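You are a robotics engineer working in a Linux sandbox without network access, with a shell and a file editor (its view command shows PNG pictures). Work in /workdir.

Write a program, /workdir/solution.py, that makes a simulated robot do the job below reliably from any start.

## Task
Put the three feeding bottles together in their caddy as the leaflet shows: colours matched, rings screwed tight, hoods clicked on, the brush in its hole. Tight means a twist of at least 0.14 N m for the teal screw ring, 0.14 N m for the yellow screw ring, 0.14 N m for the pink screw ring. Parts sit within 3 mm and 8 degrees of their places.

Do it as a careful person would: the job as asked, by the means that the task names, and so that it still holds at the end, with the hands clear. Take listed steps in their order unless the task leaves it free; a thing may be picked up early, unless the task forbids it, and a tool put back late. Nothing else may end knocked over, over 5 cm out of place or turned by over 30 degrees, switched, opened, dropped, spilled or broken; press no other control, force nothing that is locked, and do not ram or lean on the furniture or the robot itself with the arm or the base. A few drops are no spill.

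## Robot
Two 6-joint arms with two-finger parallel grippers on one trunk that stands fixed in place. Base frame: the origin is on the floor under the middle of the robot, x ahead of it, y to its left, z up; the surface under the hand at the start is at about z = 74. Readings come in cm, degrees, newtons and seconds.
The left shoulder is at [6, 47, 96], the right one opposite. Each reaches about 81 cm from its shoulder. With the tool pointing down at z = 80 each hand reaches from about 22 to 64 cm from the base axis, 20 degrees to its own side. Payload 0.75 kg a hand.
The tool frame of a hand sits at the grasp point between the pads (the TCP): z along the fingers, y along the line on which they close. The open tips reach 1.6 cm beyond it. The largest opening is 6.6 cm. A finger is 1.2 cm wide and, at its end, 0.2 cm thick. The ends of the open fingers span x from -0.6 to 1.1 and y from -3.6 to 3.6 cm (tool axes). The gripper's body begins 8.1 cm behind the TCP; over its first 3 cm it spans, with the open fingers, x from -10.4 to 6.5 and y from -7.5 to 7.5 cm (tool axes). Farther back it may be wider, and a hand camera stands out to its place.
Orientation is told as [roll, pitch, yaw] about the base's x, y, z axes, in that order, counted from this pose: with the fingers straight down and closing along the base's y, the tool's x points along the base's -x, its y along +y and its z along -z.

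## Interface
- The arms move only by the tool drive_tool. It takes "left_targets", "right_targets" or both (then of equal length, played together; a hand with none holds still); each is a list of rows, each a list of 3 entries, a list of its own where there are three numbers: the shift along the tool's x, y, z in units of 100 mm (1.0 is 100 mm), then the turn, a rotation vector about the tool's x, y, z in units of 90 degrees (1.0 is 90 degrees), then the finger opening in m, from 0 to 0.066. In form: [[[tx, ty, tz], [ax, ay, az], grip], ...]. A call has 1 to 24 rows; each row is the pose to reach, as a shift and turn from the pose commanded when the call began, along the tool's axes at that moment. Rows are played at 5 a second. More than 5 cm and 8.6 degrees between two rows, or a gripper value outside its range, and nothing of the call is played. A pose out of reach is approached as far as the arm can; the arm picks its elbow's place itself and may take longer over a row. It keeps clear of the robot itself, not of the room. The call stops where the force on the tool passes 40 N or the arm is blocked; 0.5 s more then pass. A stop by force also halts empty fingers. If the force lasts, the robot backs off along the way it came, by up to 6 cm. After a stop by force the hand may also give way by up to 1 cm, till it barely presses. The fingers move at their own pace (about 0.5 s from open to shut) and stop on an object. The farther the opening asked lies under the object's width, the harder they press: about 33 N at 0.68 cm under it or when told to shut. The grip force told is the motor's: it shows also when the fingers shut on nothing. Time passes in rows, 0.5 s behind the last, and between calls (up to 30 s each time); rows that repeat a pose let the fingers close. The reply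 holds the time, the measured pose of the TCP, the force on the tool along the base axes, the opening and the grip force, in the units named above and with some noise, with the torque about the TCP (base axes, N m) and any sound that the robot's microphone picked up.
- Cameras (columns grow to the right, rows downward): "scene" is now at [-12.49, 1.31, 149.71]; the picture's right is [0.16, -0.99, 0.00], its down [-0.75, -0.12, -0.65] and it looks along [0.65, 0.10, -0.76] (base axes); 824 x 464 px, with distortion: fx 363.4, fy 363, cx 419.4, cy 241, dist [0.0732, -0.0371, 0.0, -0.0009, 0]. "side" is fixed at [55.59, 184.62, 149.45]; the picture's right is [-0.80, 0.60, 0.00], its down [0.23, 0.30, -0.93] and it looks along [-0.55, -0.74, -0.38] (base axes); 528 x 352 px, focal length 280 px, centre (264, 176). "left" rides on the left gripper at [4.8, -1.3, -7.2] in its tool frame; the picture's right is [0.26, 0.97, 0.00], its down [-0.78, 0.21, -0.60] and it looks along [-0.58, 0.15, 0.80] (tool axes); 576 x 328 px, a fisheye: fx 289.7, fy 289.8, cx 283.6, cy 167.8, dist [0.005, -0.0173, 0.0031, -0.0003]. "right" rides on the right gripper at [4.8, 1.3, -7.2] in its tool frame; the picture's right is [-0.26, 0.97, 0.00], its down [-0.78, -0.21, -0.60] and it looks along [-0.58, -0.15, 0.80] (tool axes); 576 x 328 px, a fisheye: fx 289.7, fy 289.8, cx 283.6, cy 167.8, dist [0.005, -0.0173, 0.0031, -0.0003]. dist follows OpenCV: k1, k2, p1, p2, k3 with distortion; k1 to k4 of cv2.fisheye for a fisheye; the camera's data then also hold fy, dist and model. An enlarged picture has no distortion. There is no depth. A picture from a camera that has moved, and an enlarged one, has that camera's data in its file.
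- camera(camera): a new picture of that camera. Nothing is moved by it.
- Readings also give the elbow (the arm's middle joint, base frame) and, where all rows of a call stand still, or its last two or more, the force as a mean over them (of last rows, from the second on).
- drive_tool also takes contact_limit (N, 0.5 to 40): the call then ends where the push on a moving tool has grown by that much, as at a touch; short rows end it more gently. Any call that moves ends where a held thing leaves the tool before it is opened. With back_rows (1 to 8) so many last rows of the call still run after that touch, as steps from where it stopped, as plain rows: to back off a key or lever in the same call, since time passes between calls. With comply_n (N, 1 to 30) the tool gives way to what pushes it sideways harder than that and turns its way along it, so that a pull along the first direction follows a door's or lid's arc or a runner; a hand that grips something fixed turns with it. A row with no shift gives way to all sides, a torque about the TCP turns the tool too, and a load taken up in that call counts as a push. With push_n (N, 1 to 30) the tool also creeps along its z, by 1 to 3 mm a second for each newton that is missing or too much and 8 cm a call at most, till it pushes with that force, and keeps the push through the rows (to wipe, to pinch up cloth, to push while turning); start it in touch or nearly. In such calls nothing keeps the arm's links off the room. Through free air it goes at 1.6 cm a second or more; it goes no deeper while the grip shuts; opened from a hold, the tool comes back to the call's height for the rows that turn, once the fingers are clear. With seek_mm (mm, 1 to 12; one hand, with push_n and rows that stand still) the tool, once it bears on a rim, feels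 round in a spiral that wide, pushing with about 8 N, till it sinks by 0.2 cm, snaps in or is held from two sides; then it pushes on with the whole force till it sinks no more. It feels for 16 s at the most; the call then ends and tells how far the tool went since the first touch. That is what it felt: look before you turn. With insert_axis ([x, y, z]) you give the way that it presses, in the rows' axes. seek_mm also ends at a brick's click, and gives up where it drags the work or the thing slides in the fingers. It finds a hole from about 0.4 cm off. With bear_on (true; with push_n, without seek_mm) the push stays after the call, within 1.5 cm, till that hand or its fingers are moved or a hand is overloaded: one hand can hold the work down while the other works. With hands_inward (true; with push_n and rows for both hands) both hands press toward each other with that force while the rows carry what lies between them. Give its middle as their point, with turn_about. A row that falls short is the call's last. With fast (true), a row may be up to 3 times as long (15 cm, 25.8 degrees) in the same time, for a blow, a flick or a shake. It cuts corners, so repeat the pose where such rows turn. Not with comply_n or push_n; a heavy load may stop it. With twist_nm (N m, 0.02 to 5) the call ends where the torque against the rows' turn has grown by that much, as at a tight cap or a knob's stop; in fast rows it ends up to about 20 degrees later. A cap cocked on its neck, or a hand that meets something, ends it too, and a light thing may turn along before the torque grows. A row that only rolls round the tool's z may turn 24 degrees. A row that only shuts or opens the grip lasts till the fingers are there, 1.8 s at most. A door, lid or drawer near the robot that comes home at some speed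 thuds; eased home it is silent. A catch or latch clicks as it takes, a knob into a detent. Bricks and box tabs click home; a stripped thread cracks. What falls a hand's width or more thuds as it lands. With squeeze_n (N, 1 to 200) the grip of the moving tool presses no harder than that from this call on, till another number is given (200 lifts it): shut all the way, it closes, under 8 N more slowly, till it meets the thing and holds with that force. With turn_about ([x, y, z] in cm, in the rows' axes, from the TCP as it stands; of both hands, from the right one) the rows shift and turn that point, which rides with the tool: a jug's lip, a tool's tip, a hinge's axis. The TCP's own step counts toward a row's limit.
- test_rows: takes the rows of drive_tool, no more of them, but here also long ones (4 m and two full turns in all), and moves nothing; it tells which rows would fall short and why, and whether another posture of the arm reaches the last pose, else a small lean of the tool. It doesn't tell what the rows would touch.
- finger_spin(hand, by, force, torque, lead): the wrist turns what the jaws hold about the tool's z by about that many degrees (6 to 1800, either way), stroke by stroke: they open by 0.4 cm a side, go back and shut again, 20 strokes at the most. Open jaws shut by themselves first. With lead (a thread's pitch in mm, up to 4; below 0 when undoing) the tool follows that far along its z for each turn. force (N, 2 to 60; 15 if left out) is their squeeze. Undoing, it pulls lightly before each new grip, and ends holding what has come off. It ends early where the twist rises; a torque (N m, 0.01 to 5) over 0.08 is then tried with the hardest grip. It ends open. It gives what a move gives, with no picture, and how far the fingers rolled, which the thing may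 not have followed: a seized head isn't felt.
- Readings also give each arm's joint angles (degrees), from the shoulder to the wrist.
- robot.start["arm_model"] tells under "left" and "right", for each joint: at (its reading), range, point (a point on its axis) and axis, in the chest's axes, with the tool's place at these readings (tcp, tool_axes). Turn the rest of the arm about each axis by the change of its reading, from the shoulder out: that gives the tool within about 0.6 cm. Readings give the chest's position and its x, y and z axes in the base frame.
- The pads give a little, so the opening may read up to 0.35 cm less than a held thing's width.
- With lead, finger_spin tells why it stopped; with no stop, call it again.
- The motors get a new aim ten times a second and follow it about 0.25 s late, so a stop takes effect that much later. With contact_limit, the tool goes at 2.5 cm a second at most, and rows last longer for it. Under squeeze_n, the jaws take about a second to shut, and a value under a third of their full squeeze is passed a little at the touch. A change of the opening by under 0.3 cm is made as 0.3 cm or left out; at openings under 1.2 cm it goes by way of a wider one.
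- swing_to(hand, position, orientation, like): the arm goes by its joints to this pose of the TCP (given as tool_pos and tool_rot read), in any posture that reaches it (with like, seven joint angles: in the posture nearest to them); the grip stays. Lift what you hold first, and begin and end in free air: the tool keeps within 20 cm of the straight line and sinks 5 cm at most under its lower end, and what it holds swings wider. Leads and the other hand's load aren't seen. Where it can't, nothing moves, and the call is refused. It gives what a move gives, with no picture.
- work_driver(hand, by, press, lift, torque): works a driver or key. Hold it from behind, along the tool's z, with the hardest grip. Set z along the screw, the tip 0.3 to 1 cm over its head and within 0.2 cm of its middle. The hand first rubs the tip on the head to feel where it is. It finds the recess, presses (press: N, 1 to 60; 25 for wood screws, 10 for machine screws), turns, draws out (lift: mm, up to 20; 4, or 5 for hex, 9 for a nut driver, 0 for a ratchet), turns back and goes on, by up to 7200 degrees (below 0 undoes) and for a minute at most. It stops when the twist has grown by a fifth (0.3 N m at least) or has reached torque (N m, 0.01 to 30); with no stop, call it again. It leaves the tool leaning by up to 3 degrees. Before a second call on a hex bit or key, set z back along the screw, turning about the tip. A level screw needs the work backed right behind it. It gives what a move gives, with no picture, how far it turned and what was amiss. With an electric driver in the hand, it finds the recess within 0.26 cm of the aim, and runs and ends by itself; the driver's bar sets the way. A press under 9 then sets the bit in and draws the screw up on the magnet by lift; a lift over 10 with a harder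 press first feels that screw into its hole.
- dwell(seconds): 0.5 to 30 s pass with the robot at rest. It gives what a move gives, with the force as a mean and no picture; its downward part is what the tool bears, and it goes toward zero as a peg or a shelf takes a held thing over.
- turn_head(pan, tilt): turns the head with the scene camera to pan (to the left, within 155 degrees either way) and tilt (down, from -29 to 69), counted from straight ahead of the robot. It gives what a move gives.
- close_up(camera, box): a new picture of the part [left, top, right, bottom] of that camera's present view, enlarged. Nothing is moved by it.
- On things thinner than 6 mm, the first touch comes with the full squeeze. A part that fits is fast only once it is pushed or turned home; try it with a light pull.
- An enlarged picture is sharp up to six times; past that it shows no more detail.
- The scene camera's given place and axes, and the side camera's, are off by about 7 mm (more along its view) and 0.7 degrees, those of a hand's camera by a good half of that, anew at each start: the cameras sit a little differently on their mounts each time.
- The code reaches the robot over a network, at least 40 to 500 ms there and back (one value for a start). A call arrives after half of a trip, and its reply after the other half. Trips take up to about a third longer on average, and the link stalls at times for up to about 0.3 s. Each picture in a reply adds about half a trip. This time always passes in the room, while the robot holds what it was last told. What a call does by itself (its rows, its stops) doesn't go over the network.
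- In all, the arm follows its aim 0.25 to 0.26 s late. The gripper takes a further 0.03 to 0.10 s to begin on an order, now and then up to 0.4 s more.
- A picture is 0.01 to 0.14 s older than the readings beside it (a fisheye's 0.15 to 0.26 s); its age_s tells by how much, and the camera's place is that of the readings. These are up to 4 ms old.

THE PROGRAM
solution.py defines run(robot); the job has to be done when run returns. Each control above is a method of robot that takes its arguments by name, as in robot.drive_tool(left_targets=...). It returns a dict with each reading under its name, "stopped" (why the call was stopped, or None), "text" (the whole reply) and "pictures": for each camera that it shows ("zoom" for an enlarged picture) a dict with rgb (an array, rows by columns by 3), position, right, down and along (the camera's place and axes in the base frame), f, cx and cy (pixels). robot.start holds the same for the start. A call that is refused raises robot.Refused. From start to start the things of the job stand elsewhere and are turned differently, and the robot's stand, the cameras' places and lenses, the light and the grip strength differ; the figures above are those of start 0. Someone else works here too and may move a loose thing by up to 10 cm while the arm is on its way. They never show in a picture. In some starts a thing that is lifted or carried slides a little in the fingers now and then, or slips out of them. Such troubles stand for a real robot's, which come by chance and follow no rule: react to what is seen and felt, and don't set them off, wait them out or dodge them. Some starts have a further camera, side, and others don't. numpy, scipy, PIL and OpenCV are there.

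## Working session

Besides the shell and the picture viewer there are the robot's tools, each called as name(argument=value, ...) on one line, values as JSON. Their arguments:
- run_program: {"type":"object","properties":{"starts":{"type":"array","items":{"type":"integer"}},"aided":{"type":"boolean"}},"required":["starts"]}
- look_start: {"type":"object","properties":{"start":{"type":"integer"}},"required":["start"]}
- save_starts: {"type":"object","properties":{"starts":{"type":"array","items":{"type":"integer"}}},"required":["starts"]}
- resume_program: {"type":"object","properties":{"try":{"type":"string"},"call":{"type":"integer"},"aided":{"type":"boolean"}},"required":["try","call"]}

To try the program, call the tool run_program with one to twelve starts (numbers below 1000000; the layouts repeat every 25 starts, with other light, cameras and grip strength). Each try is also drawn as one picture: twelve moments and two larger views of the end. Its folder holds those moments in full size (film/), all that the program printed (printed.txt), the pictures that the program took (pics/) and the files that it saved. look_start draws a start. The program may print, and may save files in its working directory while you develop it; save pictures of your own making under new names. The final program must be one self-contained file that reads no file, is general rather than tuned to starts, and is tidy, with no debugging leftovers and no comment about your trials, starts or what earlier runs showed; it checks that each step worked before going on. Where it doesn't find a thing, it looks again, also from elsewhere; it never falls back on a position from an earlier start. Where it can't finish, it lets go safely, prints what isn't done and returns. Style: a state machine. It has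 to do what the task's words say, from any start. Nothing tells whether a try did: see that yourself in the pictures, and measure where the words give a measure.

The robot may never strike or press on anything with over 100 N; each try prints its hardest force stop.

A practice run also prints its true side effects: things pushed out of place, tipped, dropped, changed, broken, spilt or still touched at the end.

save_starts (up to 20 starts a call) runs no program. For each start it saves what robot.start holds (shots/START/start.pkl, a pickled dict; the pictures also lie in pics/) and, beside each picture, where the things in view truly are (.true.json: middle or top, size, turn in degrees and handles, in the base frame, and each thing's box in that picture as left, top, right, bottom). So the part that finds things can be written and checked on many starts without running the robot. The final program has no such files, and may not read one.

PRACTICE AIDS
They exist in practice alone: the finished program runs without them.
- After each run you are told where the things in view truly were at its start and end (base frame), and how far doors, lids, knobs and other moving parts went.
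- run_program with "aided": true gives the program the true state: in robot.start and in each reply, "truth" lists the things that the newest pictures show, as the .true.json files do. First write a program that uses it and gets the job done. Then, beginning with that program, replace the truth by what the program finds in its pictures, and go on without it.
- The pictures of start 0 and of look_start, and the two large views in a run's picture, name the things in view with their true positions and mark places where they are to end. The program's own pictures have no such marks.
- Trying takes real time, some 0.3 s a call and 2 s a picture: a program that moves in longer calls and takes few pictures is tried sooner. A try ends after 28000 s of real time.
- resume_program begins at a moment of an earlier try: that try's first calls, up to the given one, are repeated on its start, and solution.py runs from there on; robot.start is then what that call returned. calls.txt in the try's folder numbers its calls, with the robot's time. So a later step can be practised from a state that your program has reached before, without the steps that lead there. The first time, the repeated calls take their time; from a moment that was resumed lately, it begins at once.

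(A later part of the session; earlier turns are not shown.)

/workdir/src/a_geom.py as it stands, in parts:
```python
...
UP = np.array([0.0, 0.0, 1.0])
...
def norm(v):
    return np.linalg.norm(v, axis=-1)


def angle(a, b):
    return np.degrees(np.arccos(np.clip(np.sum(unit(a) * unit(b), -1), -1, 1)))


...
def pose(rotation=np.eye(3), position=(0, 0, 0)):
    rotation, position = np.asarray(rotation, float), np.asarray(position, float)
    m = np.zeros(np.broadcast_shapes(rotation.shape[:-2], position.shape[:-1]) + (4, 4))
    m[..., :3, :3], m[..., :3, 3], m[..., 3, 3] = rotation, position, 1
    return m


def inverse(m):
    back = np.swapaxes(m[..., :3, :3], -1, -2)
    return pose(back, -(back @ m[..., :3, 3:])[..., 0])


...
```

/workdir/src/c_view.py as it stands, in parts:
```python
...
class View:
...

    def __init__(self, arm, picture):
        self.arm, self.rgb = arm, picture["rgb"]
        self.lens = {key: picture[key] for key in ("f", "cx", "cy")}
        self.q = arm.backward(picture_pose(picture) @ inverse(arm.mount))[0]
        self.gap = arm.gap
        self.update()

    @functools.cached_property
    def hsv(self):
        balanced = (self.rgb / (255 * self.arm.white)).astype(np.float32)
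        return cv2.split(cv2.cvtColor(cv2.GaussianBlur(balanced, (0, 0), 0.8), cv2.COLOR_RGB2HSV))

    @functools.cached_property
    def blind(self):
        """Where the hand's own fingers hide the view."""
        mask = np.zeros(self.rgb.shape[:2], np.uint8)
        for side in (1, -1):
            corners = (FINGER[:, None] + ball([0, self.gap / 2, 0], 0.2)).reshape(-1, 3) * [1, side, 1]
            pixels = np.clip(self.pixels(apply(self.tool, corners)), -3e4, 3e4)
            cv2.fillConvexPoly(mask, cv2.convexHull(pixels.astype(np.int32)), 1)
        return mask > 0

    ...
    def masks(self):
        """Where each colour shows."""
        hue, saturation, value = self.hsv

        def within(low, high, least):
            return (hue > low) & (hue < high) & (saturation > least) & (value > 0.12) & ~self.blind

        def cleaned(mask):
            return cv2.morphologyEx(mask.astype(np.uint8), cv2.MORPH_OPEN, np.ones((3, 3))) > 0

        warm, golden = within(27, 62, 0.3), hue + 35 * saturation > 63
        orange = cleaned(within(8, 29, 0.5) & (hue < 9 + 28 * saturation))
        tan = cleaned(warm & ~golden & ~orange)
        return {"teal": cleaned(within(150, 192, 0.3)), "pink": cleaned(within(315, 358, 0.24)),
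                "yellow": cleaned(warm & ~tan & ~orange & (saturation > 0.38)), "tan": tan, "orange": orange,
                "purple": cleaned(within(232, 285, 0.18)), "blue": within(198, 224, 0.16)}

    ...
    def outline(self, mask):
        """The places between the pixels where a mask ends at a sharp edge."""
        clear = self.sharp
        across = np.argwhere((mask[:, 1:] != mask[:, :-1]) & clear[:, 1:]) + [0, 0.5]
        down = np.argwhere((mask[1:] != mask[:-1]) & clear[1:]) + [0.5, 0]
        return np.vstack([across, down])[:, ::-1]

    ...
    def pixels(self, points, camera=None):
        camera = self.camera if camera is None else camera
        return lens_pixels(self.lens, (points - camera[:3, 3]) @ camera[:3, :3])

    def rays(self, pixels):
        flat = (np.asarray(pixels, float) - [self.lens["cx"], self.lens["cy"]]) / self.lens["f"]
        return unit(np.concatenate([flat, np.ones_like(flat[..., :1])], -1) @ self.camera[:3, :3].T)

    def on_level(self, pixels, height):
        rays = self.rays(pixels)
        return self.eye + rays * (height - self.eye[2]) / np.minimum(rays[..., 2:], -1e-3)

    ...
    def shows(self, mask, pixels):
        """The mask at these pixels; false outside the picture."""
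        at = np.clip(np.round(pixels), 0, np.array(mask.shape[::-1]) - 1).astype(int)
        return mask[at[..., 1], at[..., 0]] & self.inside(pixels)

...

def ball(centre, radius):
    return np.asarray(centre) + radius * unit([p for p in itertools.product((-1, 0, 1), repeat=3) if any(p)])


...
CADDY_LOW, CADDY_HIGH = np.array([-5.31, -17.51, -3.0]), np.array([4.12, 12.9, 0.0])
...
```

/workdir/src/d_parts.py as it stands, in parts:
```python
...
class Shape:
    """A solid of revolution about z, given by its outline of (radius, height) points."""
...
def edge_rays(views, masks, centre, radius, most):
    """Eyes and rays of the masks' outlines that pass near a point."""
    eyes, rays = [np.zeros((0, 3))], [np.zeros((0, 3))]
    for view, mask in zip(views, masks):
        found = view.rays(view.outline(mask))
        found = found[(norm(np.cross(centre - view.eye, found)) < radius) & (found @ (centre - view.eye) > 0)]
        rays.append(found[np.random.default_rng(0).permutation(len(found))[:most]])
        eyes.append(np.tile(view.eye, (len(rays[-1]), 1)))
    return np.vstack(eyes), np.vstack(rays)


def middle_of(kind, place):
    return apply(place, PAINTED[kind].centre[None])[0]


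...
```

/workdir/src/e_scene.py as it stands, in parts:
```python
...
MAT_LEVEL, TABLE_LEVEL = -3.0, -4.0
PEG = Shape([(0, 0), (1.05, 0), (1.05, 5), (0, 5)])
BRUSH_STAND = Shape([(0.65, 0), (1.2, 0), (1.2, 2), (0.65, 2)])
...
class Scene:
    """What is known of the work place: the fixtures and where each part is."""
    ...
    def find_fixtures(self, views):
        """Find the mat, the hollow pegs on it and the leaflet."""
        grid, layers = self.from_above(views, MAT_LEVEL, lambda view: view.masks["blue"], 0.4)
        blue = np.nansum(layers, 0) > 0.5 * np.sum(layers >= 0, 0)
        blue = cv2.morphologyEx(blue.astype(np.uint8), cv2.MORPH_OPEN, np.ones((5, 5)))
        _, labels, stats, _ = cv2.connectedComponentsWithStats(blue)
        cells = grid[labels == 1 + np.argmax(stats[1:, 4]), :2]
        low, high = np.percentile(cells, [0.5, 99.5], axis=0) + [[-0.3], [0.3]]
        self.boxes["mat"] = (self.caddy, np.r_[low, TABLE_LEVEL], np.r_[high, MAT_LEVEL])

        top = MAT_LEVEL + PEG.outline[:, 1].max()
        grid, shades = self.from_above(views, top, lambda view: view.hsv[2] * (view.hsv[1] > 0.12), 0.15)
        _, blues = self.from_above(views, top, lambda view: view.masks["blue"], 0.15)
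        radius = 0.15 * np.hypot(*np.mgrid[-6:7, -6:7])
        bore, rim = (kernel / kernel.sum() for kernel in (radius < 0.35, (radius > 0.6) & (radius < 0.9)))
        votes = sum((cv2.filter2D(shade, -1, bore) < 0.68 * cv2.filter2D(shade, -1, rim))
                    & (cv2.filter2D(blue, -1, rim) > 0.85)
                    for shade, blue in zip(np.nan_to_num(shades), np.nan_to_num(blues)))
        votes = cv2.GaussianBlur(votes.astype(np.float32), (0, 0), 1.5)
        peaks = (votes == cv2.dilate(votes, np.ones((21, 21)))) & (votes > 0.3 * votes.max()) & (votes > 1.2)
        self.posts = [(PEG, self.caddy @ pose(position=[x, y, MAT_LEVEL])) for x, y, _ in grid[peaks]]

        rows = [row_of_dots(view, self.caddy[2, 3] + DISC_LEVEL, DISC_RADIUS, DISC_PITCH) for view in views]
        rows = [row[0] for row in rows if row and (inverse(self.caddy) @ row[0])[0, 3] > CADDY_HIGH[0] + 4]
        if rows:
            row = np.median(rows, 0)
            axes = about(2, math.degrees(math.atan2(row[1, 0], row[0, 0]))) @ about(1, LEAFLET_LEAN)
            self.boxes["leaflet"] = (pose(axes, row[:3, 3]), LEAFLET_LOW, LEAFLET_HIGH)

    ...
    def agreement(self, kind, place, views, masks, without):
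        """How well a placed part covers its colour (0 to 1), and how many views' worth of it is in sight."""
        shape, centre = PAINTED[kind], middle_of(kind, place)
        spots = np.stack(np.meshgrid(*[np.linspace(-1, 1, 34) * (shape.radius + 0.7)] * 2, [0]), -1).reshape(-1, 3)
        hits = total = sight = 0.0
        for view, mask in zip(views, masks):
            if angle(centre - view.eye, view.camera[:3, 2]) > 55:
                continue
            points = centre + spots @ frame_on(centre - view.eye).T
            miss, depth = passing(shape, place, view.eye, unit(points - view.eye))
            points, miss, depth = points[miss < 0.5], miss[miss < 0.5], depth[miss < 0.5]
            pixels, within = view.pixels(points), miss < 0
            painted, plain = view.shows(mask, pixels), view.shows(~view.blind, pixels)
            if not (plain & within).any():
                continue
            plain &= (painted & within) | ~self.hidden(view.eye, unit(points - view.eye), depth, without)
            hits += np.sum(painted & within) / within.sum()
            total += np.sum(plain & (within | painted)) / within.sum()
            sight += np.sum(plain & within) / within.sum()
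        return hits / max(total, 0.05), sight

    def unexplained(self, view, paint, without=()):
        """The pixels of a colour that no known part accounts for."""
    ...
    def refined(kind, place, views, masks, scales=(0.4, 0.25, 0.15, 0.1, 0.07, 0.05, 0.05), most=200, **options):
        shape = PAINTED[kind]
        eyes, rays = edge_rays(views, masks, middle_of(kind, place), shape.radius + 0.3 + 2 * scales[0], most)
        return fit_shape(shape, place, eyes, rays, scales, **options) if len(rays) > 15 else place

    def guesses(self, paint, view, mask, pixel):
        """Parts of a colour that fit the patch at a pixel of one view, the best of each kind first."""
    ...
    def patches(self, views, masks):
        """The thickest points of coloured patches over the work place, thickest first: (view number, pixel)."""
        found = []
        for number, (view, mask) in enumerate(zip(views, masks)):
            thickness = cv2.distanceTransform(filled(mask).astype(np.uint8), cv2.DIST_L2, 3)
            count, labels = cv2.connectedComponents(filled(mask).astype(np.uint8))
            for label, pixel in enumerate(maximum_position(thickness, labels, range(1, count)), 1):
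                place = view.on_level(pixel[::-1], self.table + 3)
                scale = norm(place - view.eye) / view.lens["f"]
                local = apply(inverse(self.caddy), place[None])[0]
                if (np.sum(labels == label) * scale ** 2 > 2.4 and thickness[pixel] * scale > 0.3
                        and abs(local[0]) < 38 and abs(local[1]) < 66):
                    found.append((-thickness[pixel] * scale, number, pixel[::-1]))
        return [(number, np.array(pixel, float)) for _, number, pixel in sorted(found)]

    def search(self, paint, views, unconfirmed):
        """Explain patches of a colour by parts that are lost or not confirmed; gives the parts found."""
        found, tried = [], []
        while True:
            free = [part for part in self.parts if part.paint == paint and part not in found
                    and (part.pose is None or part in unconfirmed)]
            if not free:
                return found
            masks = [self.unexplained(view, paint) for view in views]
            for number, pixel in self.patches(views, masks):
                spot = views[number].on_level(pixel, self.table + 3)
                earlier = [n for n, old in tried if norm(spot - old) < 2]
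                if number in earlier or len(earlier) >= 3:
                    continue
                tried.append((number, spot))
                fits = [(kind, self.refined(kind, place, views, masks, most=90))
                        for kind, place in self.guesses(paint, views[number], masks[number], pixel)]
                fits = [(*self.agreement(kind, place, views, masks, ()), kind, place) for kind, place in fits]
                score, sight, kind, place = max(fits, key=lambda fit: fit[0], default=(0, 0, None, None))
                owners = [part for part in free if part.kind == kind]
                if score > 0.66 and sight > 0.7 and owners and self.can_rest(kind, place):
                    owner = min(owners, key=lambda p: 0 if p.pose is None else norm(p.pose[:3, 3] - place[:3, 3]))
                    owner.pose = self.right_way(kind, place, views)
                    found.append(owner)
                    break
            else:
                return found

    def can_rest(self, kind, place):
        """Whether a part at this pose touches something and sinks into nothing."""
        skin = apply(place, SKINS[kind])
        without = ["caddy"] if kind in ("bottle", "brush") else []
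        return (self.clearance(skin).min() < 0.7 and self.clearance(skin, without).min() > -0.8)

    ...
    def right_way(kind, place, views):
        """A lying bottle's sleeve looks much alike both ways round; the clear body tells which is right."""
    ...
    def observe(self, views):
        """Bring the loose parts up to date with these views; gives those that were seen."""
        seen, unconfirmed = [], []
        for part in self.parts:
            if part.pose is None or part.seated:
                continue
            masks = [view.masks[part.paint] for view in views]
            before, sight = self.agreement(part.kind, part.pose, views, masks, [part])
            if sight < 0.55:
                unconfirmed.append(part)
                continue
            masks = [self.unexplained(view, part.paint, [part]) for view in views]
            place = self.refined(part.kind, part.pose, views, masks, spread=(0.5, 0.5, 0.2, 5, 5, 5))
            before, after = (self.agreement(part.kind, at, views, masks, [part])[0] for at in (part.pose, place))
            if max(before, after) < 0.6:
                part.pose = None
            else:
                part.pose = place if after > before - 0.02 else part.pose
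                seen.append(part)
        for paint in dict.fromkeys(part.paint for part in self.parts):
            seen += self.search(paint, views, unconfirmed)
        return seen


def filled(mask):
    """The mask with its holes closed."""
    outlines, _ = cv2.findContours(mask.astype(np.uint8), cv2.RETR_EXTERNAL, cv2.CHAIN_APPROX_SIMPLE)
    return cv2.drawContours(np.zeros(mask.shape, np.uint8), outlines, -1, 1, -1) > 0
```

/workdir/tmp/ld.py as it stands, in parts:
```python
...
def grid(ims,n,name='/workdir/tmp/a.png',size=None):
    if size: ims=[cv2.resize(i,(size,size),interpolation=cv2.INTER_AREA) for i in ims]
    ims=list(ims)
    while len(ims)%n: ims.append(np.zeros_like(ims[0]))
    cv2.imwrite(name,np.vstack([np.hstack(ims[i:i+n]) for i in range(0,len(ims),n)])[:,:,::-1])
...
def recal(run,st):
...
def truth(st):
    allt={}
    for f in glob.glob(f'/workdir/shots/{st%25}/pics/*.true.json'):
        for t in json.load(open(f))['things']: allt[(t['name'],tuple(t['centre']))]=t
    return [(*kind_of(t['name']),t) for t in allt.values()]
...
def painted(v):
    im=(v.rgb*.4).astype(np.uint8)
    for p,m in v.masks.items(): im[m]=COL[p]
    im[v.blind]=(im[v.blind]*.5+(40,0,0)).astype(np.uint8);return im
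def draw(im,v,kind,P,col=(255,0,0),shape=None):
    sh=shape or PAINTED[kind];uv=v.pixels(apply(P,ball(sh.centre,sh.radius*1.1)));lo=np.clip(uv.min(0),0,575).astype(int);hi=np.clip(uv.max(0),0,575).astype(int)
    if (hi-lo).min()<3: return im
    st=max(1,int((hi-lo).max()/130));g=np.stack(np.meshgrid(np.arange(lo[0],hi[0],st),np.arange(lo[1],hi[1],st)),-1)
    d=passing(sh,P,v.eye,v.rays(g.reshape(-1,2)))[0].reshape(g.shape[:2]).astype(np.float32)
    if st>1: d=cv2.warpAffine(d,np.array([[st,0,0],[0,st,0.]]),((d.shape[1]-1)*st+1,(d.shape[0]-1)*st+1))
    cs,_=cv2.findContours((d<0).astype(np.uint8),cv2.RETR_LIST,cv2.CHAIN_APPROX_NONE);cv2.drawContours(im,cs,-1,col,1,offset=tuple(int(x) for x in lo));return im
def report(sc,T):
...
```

View /workdir/tmp/a.png

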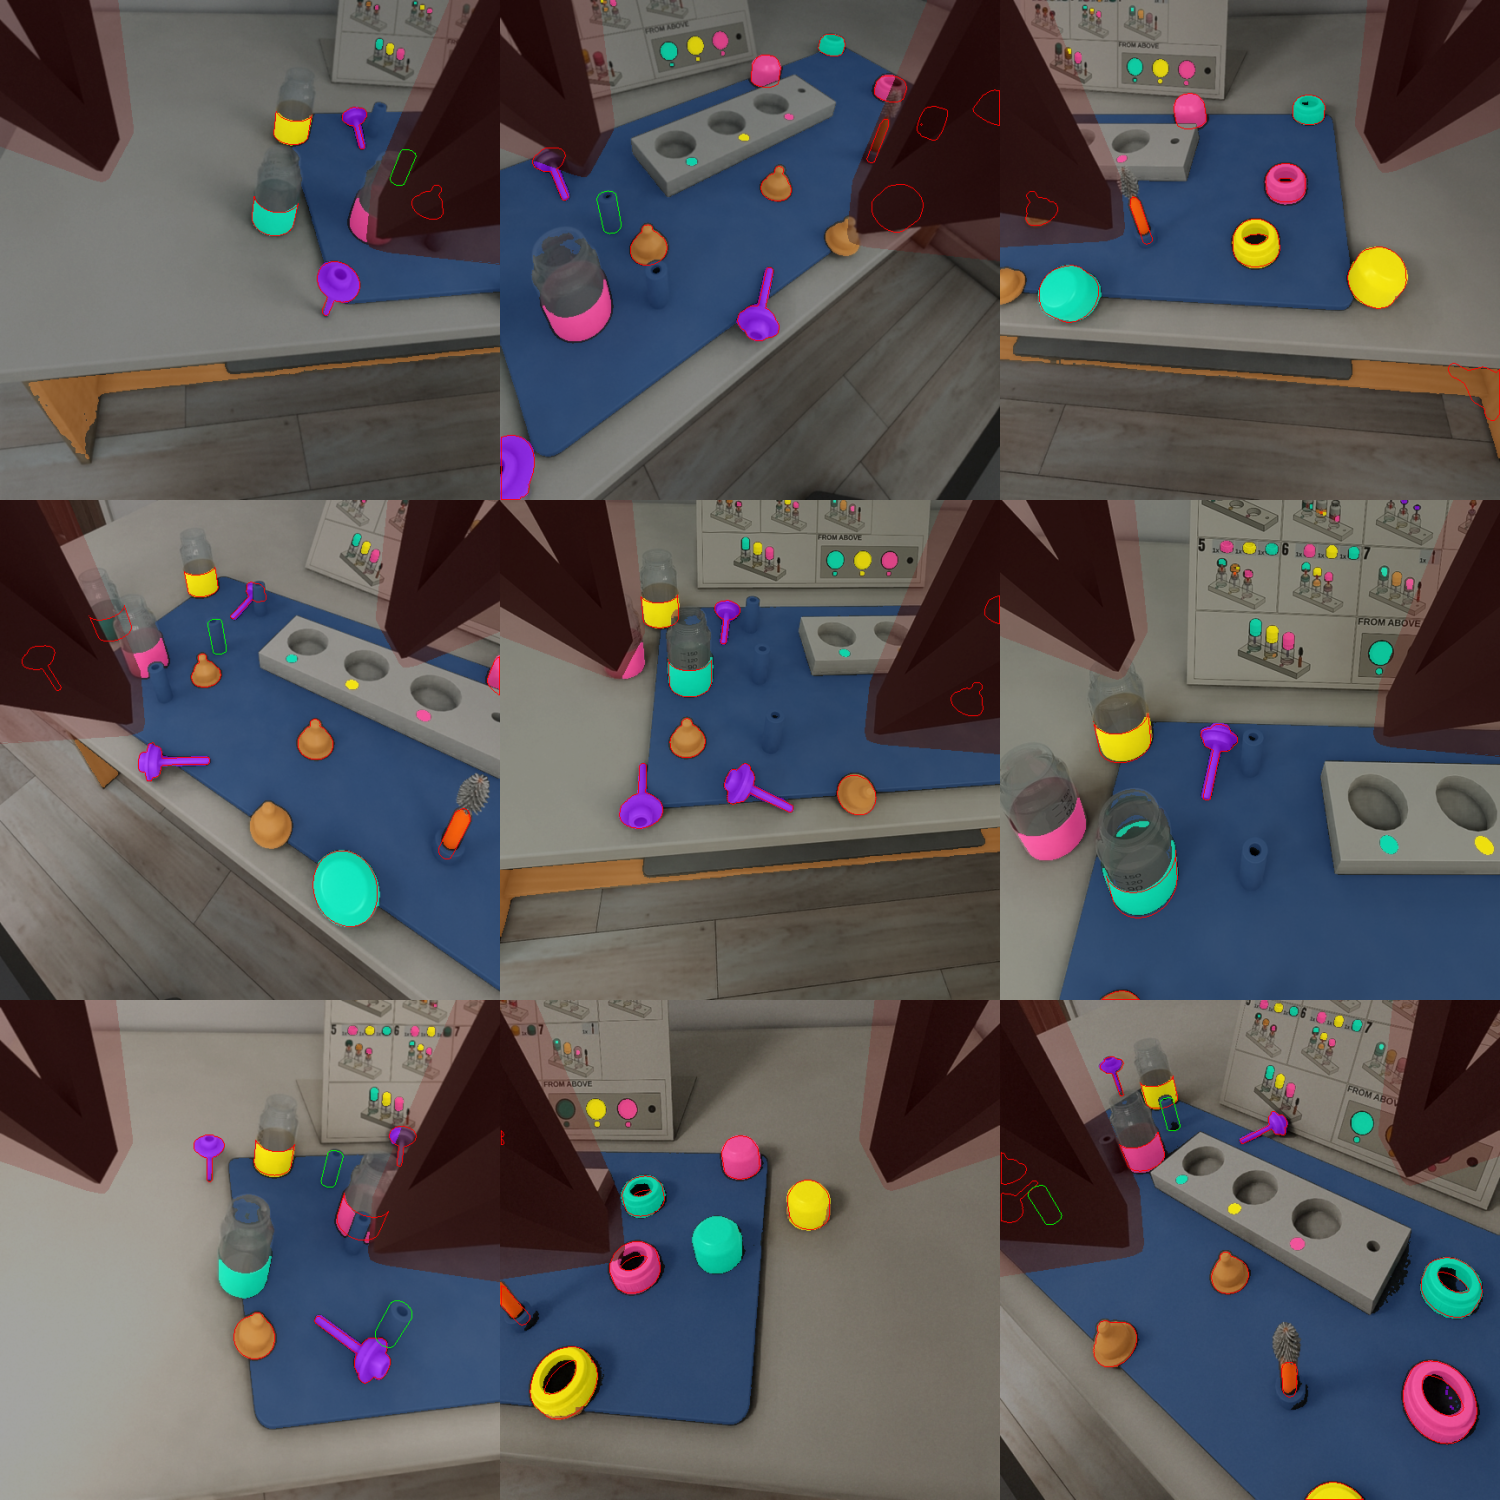

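```bash
cd /workdir && python - <<'EOF'
s=open('src/e_scene.py').read()
a=s.index("    def search(self");b=s.index("    def can_rest")
s=s[:a]+'''    def candidates(self, paint, views):
        """Placed parts that would explain patches of a colour, best first: (score, kind, pose)."""
        masks = [self.unexplained(view, paint) for view in views]
        found, tried = [], []
        for number, pixel in self.patches(views, masks):
            view = views[number]
            spot, ray = view.on_level(pixel, self.table + 3), view.rays(pixel)
            settled = any(score > 0.88 and norm(np.cross(middle_of(kind, place) - view.eye, ray)) < 3
                          for score, kind, place in found)
            if settled or sum(norm(spot - old) < 2.5 for old in tried) >= 3:
                continue
            tried.append(spot)
            for kind, place in self.guesses(paint, view, masks[number], pixel):
                place = self.refined(kind, place, views, masks, most=90, spread=(3, 3, 1, 10, 10, 10))
                score, sight = self.agreement(kind, place, views, masks, ())
                if score > 0.66 and sight > 0.7:
                    place = self.right_way(kind, place, views)
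                    if self.can_rest(kind, place):
                        found.append((score - 0.1 / sight, kind, place))
        return sorted(found, key=lambda fit: -fit[0])

    def search(self, paint, views, unconfirmed):
        """Explain patches of a colour by parts that are lost or not confirmed; gives the parts found."""
        free = [part for part in self.parts if part.paint == paint and (part.pose is None or part in unconfirmed)]
        found, spots = [], []
        for score, kind, place in self.candidates(paint, views) if free else ():
            spot = middle_of(kind, place)
            if all(norm(spot - other) > 3.2 for other in spots):
                spots.append(spot)
                owners = [part for part in free if part.kind == kind and part not in found]
                if owners:
                    owner = min(owners, key=lambda part: 0 if part.pose is None else norm(part.middle - spot))
                    owner.pose = place
                    found.append(owner)
        if found and any(part.pose is None for part in free):
            found += self.search(paint, views, [part for part in unconfirmed if part not in found])
        return found

'''+s[b:]
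s=s.replace("PEG = Shape([(0, 0), (1.05, 0), (1.05, 5), (0, 5)])","PEG = Shape([(0, 0), (1.05, 0), (1.05, 5.5), (0, 5.5)])")
s=s.replace("and abs(local[0]) < 38 and abs(local[1]) < 66):","and self.boxes[\"mat\"][1][0] - 7 < local[0] < 38 and abs(local[1]) < 66):")
s=s.replace("if row and (inverse(self.caddy) @ row[0])[0, 3] > CADDY_HIGH[0] + 4]","if row and 10 < (inverse(self.caddy) @ row[0])[0, 3] < 32]")
s=s.replace("masks = [view.masks[part.paint] for view in views]\n            before, sight","masks = [view.masks[part.paint] for view in views]\n            _, sight")
s=s.replace("eyes, rays = edge_rays(views, masks, middle_of(kind, place), shape.radius + 0.3 + 2 * scales[0], most)","eyes, rays = edge_rays(views, masks, middle_of(kind, place), shape.radius + 0.3 + 2 * scales[0], most)")
s=s.replace("painted, plain = view.shows(mask, pixels), view.shows(~view.blind, pixels)","painted, plain = view.shows(mask, pixels), view.shows(view.readable, pixels)")
a=s.index("\n\ndef filled(mask)")
fill=s[a:];s=s[:a]
open('src/e_scene.py','w').write(s)
s=open('src/d_parts.py').read()
s=s.replace("view.rays(view.outline(mask))","view.rays(view.outline(filled(mask)))")
open('src/d_parts.py','w').write(s)
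s=open('src/c_view.py').read()
s=s.replace("\n\ndef ball(",fill+"\n\ndef ball(")
s=s.replace('''    @functools.cached_property
    def masks(self):''','''    @functools.cached_property
    def readable(self):
        """Where there is light enough to tell a colour."""
        return ~self.blind & (self.hsv[2] > 0.13)

    @functools.cached_property
    def masks(self):''').replace(" & (value > 0.12) & ~self.blind"," & self.readable").replace("hue, saturation, value = self.hsv\n\n        def within","hue, saturation, _ = self.hsv\n\n        def within")
open('src/c_view.py','w').write(s)
EOF
cd tmp; export OMP_NUM_THREADS=1 OPENBLAS_NUM_THREADS=1; cat > t9.py <<'EOF'
from ld import *
import time
oc=Scene.candidates
def cand(self,paint,views):
    r=oc(self,paint,views)
    if paint in sys.argv: print(paint,[(round(s,2),k,middle_of(k,p).round().tolist(),int(angle(p[:3,2],UP))) for s,k,p in r])
    return r
Scene.candidates=cand
for run,st in (('007',0),('007',13),('007',23),('006',9)):
    caddy,arms,V=recal(run,st);T=truth(st)
    sc=Scene(caddy);S=[v for v in V if v.tag=='survey'];t0=time.time()
    sc.find_fixtures(S);print(st,'pegs',[(inverse(caddy)@p)[:2,3] for s,p in sc.posts],'leaf',(inverse(caddy)@sc.boxes['leaflet'][0])[:2,3] if 'leaflet' in sc.boxes else None,round(time.time()-t0,1));t0=time.time()
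    sc.observe(S);print(round(time.time()-t0,1));report(sc,T)
EOF
python t9.py pink | sed 's/np.float64//g'
```

```text
0 pegs [array([-16.1 ,  20.35]), array([ 4.9, 20.2])] leaf [ 16.27 -11.13] 1.6
pink [((0.9), 'hood', [57.0, -33.0, 77.0], 2), ((0.9), 'hood', [56.0, -32.0, 76.0], 175), ((0.89), 'ring', [39.0, -23.0, 77.0], 2), ((0.86), 'hood', [39.0, -23.0, 77.0], 10), ((0.84), 'ring', [39.0, -23.0, 76.0], 58), ((0.84), 'hood', [39.0, -23.0, 76.0], 165), ((0.77), 'bottle', [56.0, -33.0, 77.0], 91), ((0.77), 'ring', [57.0, -33.0, 77.0], 101), ((0.77), 'ring', [57.0, -33.0, 77.0], 102), ((0.67), 'bottle', [46.0, 20.0, 78.0], 0), ((0.67), 'bottle', [39.0, -23.0, 78.0], 94), ((0.65), 'bottle', [56.0, -33.0, 78.0], 95)]
40.3
teal bottle: LOST; yellow bottle: [-0.33  0.4   0.04] 1/0; pink bottle: [-0.36  0.31  0.19] 0/0; purple vent: [-0.31  0.36  0.02] 83/84; purple vent: [-0.62  0.31 -0.04] 4/0; purple vent: [-0.91  0.69  0.83] 72/75; tan teat: [-0.29  0.23 -0.03] 1/0; tan teat: [-0.44  0.22 -0.2 ] 1/0; tan teat: [-0.34  0.17 -0.08] 0/0; teal ring: [-0.23  0.29  0.29] 2/0; yellow ring: LOST; pink ring: [-0.26  0.23  0.37] 2/0; teal hood: [-1.01 -0.04  0.41] 82/0; yellow hood: [-0.08  0.25  0.2 ] 7/0; pink hood: [-0.1   0.34  0.07] 2/0; orange brush: [-0.48 -0.01 -0.43] 4/0
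13 pegs [array([-5.6, 20.2])] leaf [19.63 -7.69] 1.1
pink [((0.93), 'hood', [67.0, -23.0, 77.0], 1), ((0.87), 'ring', [52.0, -39.0, 76.0], 4), ((0.86), 'hood', [52.0, -39.0, 76.0], 166), ((0.85), 'hood', [67.0, -23.0, 77.0], 89), ((0.85), 'hood', [52.0, -39.0, 77.0], 11), ((0.81), 'ring', [52.0, -39.0, 76.0], 58), ((0.8), 'hood', [52.0, -39.0, 76.0], 83), ((0.78), 'hood', [52.0, -39.0, 77.0], 95), ((0.76), 'ring', [52.0, -39.0, 77.0], 95), ((0.76), 'ring', [66.0, -23.0, 77.0], 81), ((0.74), 'ring', [51.0, -39.0, 77.0], 90), ((0.73), 'ring', [66.0, -23.0, 78.0], 79), ((0.7), 'bottle', [66.0, -23.0, 78.0], 90), ((0.69), 'bottle', [67.0, -23.0, 78.0], 86), ((0.66), 'bottle', [52.0, -39.0, 77.0], 4), ((0.64), 'hood', [52.0, -38.0, 77.0], 79), ((0.63), 'bottle', [51.0, -39.0, 77.0], 95)]
pink []
34.5
teal bottle: [-0.7   0.43  0.15] 0/0; yellow bottle: [-0.56  0.69  0.02] 2/0; pink bottle: LOST; purple vent: [-0.62  0.29  0.05] 2/0; purple vent: [-0.52  0.32  0.08] 85/85; purple vent: [-0.6   0.73  0.02] 77/76; tan teat: [-0.36  0.46  0.01] 1/0; tan teat: [-0.58  0.44  0.05] 1/0; tan teat: [-0.26  0.44 -0.41] 1/0; teal ring: [ 0.05  0.62 -0.07] 1/0; yellow ring: LOST; pink ring: [-0.07  0.45  0.07] 5/0; teal hood: [-0.29  0.34  0.06] 14/19; yellow hood: [ 3.18 13.2   0.01] 24/13; pink hood: [-0.23  0.64  0.07] 2/0; orange brush: [-0.25  0.39 -0.2 ] 0/0
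23 pegs [array([-5.6, 20.2])] leaf [19.3  -1.63] 1.1
pink [((0.92), 'hood', [69.0, -23.0, 77.0], 178), ((0.91), 'hood', [69.0, -23.0, 77.0], 0), ((0.85), 'ring', [52.0, -10.0, 76.0], 4), ((0.85), 'ring', [52.0, -10.0, 76.0], 4), ((0.84), 'ring', [52.0, -11.0, 76.0], 175), ((0.81), 'hood', [52.0, -11.0, 76.0], 164), ((0.8), 'hood', [51.0, -11.0, 77.0], 12), ((0.8), 'hood', [52.0, -11.0, 77.0], 7), ((0.79), 'hood', [52.0, -10.0, 77.0], 15), ((0.75), 'bottle', [69.0, -23.0, 77.0], 88), ((0.73), 'ring', [69.0, -23.0, 78.0], 100), ((0.73), 'ring', [69.0, -23.0, 78.0], 100), ((0.73), 'hood', [51.0, -10.0, 77.0], 91), ((0.72), 'hood', [51.0, -11.0, 77.0], 88), ((0.71), 'ring', [51.0, -11.0, 77.0], 65), ((0.7), 'ring', [51.0, -11.0, 77.0], 105), ((0.7), 'bottle', [68.0, -22.0, 78.0], 86), ((0.68), 'bottle', [52.0, -10.0, 78.0], 0), ((0.67), 'bottle', [52.0, -10.0, 78.0], 0), ((0.65), 'ring', [51.0, -11.0, 77.0], 99), ((0.65), 'hood', [51.0, -10.0, 77.0], 87), ((0.65), 'ring', [51.0, -10.0, 77.0], 97)]
pink []
30.0
teal bottle: [0.29 0.4  0.03] 4/0; yellow bottle: [ 0.55  0.68 -0.08] 3/0; pink bottle: LOST; purple vent: [-0.21  0.42  0.68] 62/66; purple vent: [-0.12  0.29  0.29] 75/76; purple vent: [0.13 0.5  0.18] 76/76; tan teat: [0.31 0.45 0.01] 2/0; tan teat: [0.49 0.46 0.29] 13/26; tan teat: [ 0.17  0.38 -0.08] 2/0; teal ring: [0.56 0.71 0.14] 4/0; yellow ring: [ 0.9   0.44 -0.01] 4/0; pink ring: [0.56 0.51 0.13] 4/0; teal hood: [0.6  0.6  0.03] 3/0; yellow hood: [ 0.48  0.4  -0.02] 5/0; pink hood: [ 0.47  0.62 -0.55] 179/0; orange brush: [ 0.41  0.5  -0.33] 6/0
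9 pegs [array([-5.6 , 20.35]), array([ 4.9, 20.2])] leaf [ 18.79 -17.81] 1.1
pink [((0.93), 'hood', [63.0, -35.0, 77.0], 1), ((0.9), 'ring', [36.0, -7.0, 76.0], 4), ((0.87), 'hood', [62.0, -35.0, 77.0], 172), ((0.86), 'hood', [35.0, -7.0, 77.0], 19), ((0.79), 'hood', [35.0, -7.0, 77.0], 88), ((0.78), 'ring', [63.0, -35.0, 77.0], 100), ((0.77), 'bottle', [34.0, 41.0, 77.0], 86), ((0.77), 'bottle', [34.0, 41.0, 77.0], 86), ((0.77), 'bottle', [62.0, -35.0, 77.0], 91), ((0.75), 'ring', [62.0, -35.0, 77.0], 75), ((0.73), 'hood', [34.0, 40.0, 76.0], 78), ((0.71), 'ring', [35.0, -7.0, 77.0], 106), ((0.71), 'ring', [34.0, 39.0, 77.0], 83), ((0.71), 'ring', [34.0, 40.0, 77.0], 78), ((0.69), 'bottle', [35.0, -8.0, 77.0], 81), ((0.65), 'bottle', [62.0, -35.0, 77.0], 90)]
19.6
teal bottle: [-0.03  0.    0.05] 0/0; yellow bottle: [ 0.02 -0.04 -0.05] 1/0; pink bottle: [-0.94  0.08  0.91] 87/90; purple vent: [-0.01 -0.01  0.03] 0/0; purple vent: [-0.13  0.09 -0.07] 73/76; purple vent: [-0.24 -0.02 -0.01] 75/76; tan teat: [-0.19 -0.09 -0.07] 1/0; tan teat: [-0.19 -0.08 -0.03] 1/0; tan teat: [ 0.34 -0.09 -0.72] 17/23; teal ring: [-0.22 -0.05  0.08] 3/0; yellow ring: [-0.25 -0.05  0.06] 6/0; pink ring: [-0.19 -0.02  0.05] 5/0; teal hood: [-0.24 -0.01  0.01] 1/0; yellow hood: [-0.18 -0.04 -0.07] 3/0; pink hood: [-0.26 -0.13  0.01] 1/0; orange brush: LOST
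```

```bash
cd /workdir/tmp; export OMP_NUM_THREADS=1 OPENBLAS_NUM_THREADS=1; cat > t10.py <<'EOF'
from ld import *
ims=[]
for run,st,col in (('007',13,'pink'),('007',0,'teal'),('007',23,'pink')):
    caddy,arms,V=recal(run,st);T=truth(st)
    sc=Scene(caddy);S=[v for v in V if v.tag=='survey'];sc.find_fixtures(S)
    t=[t for k,c,t in T if k=='bottle' and c==col][0];P=pose(np.eye(3),np.array(t['centre'])-[0,0,5.4])
    M=[v.masks[col] for v in S];P=sc.refined('bottle',P,S,M,spread=(1,1,.1,1,1,1));print(P[:3,3],sc.can_rest('bottle',P))
    for v,m in zip(S,M):
        a=sc.agreement('bottle',P,[v],[m],())
        if a[1]>.2:
            print(np.round(a,2));im=draw(cv2.addWeighted(painted(v),.4,v.rgb,.6,0),v,'bottle',P);c=v.pixels(middle_of('bottle',P));e=v.outline(filled(m)).round().astype(int);im[e[:,1],e[:,0]]=255
            ims.append(cv2.resize(cv2.getRectSubPix(im,(130,130),tuple(c)),(390,390),interpolation=cv2.INTER_NEAREST)[::-1,::-1])
grid(ims[:8],4)
EOF
python t10.py
```

```text
[45.   19.01 75.03] True
[0.9  0.44]
[0.85 0.26]
[0.9 1. ]
[0.67 0.79]
[39.99 35.49 74.99] True
[0.92 1.  ]
[57.71 50.51 73.96] True
[0.94 0.4 ]
[0.92 1.  ]
[0. 1.]
```

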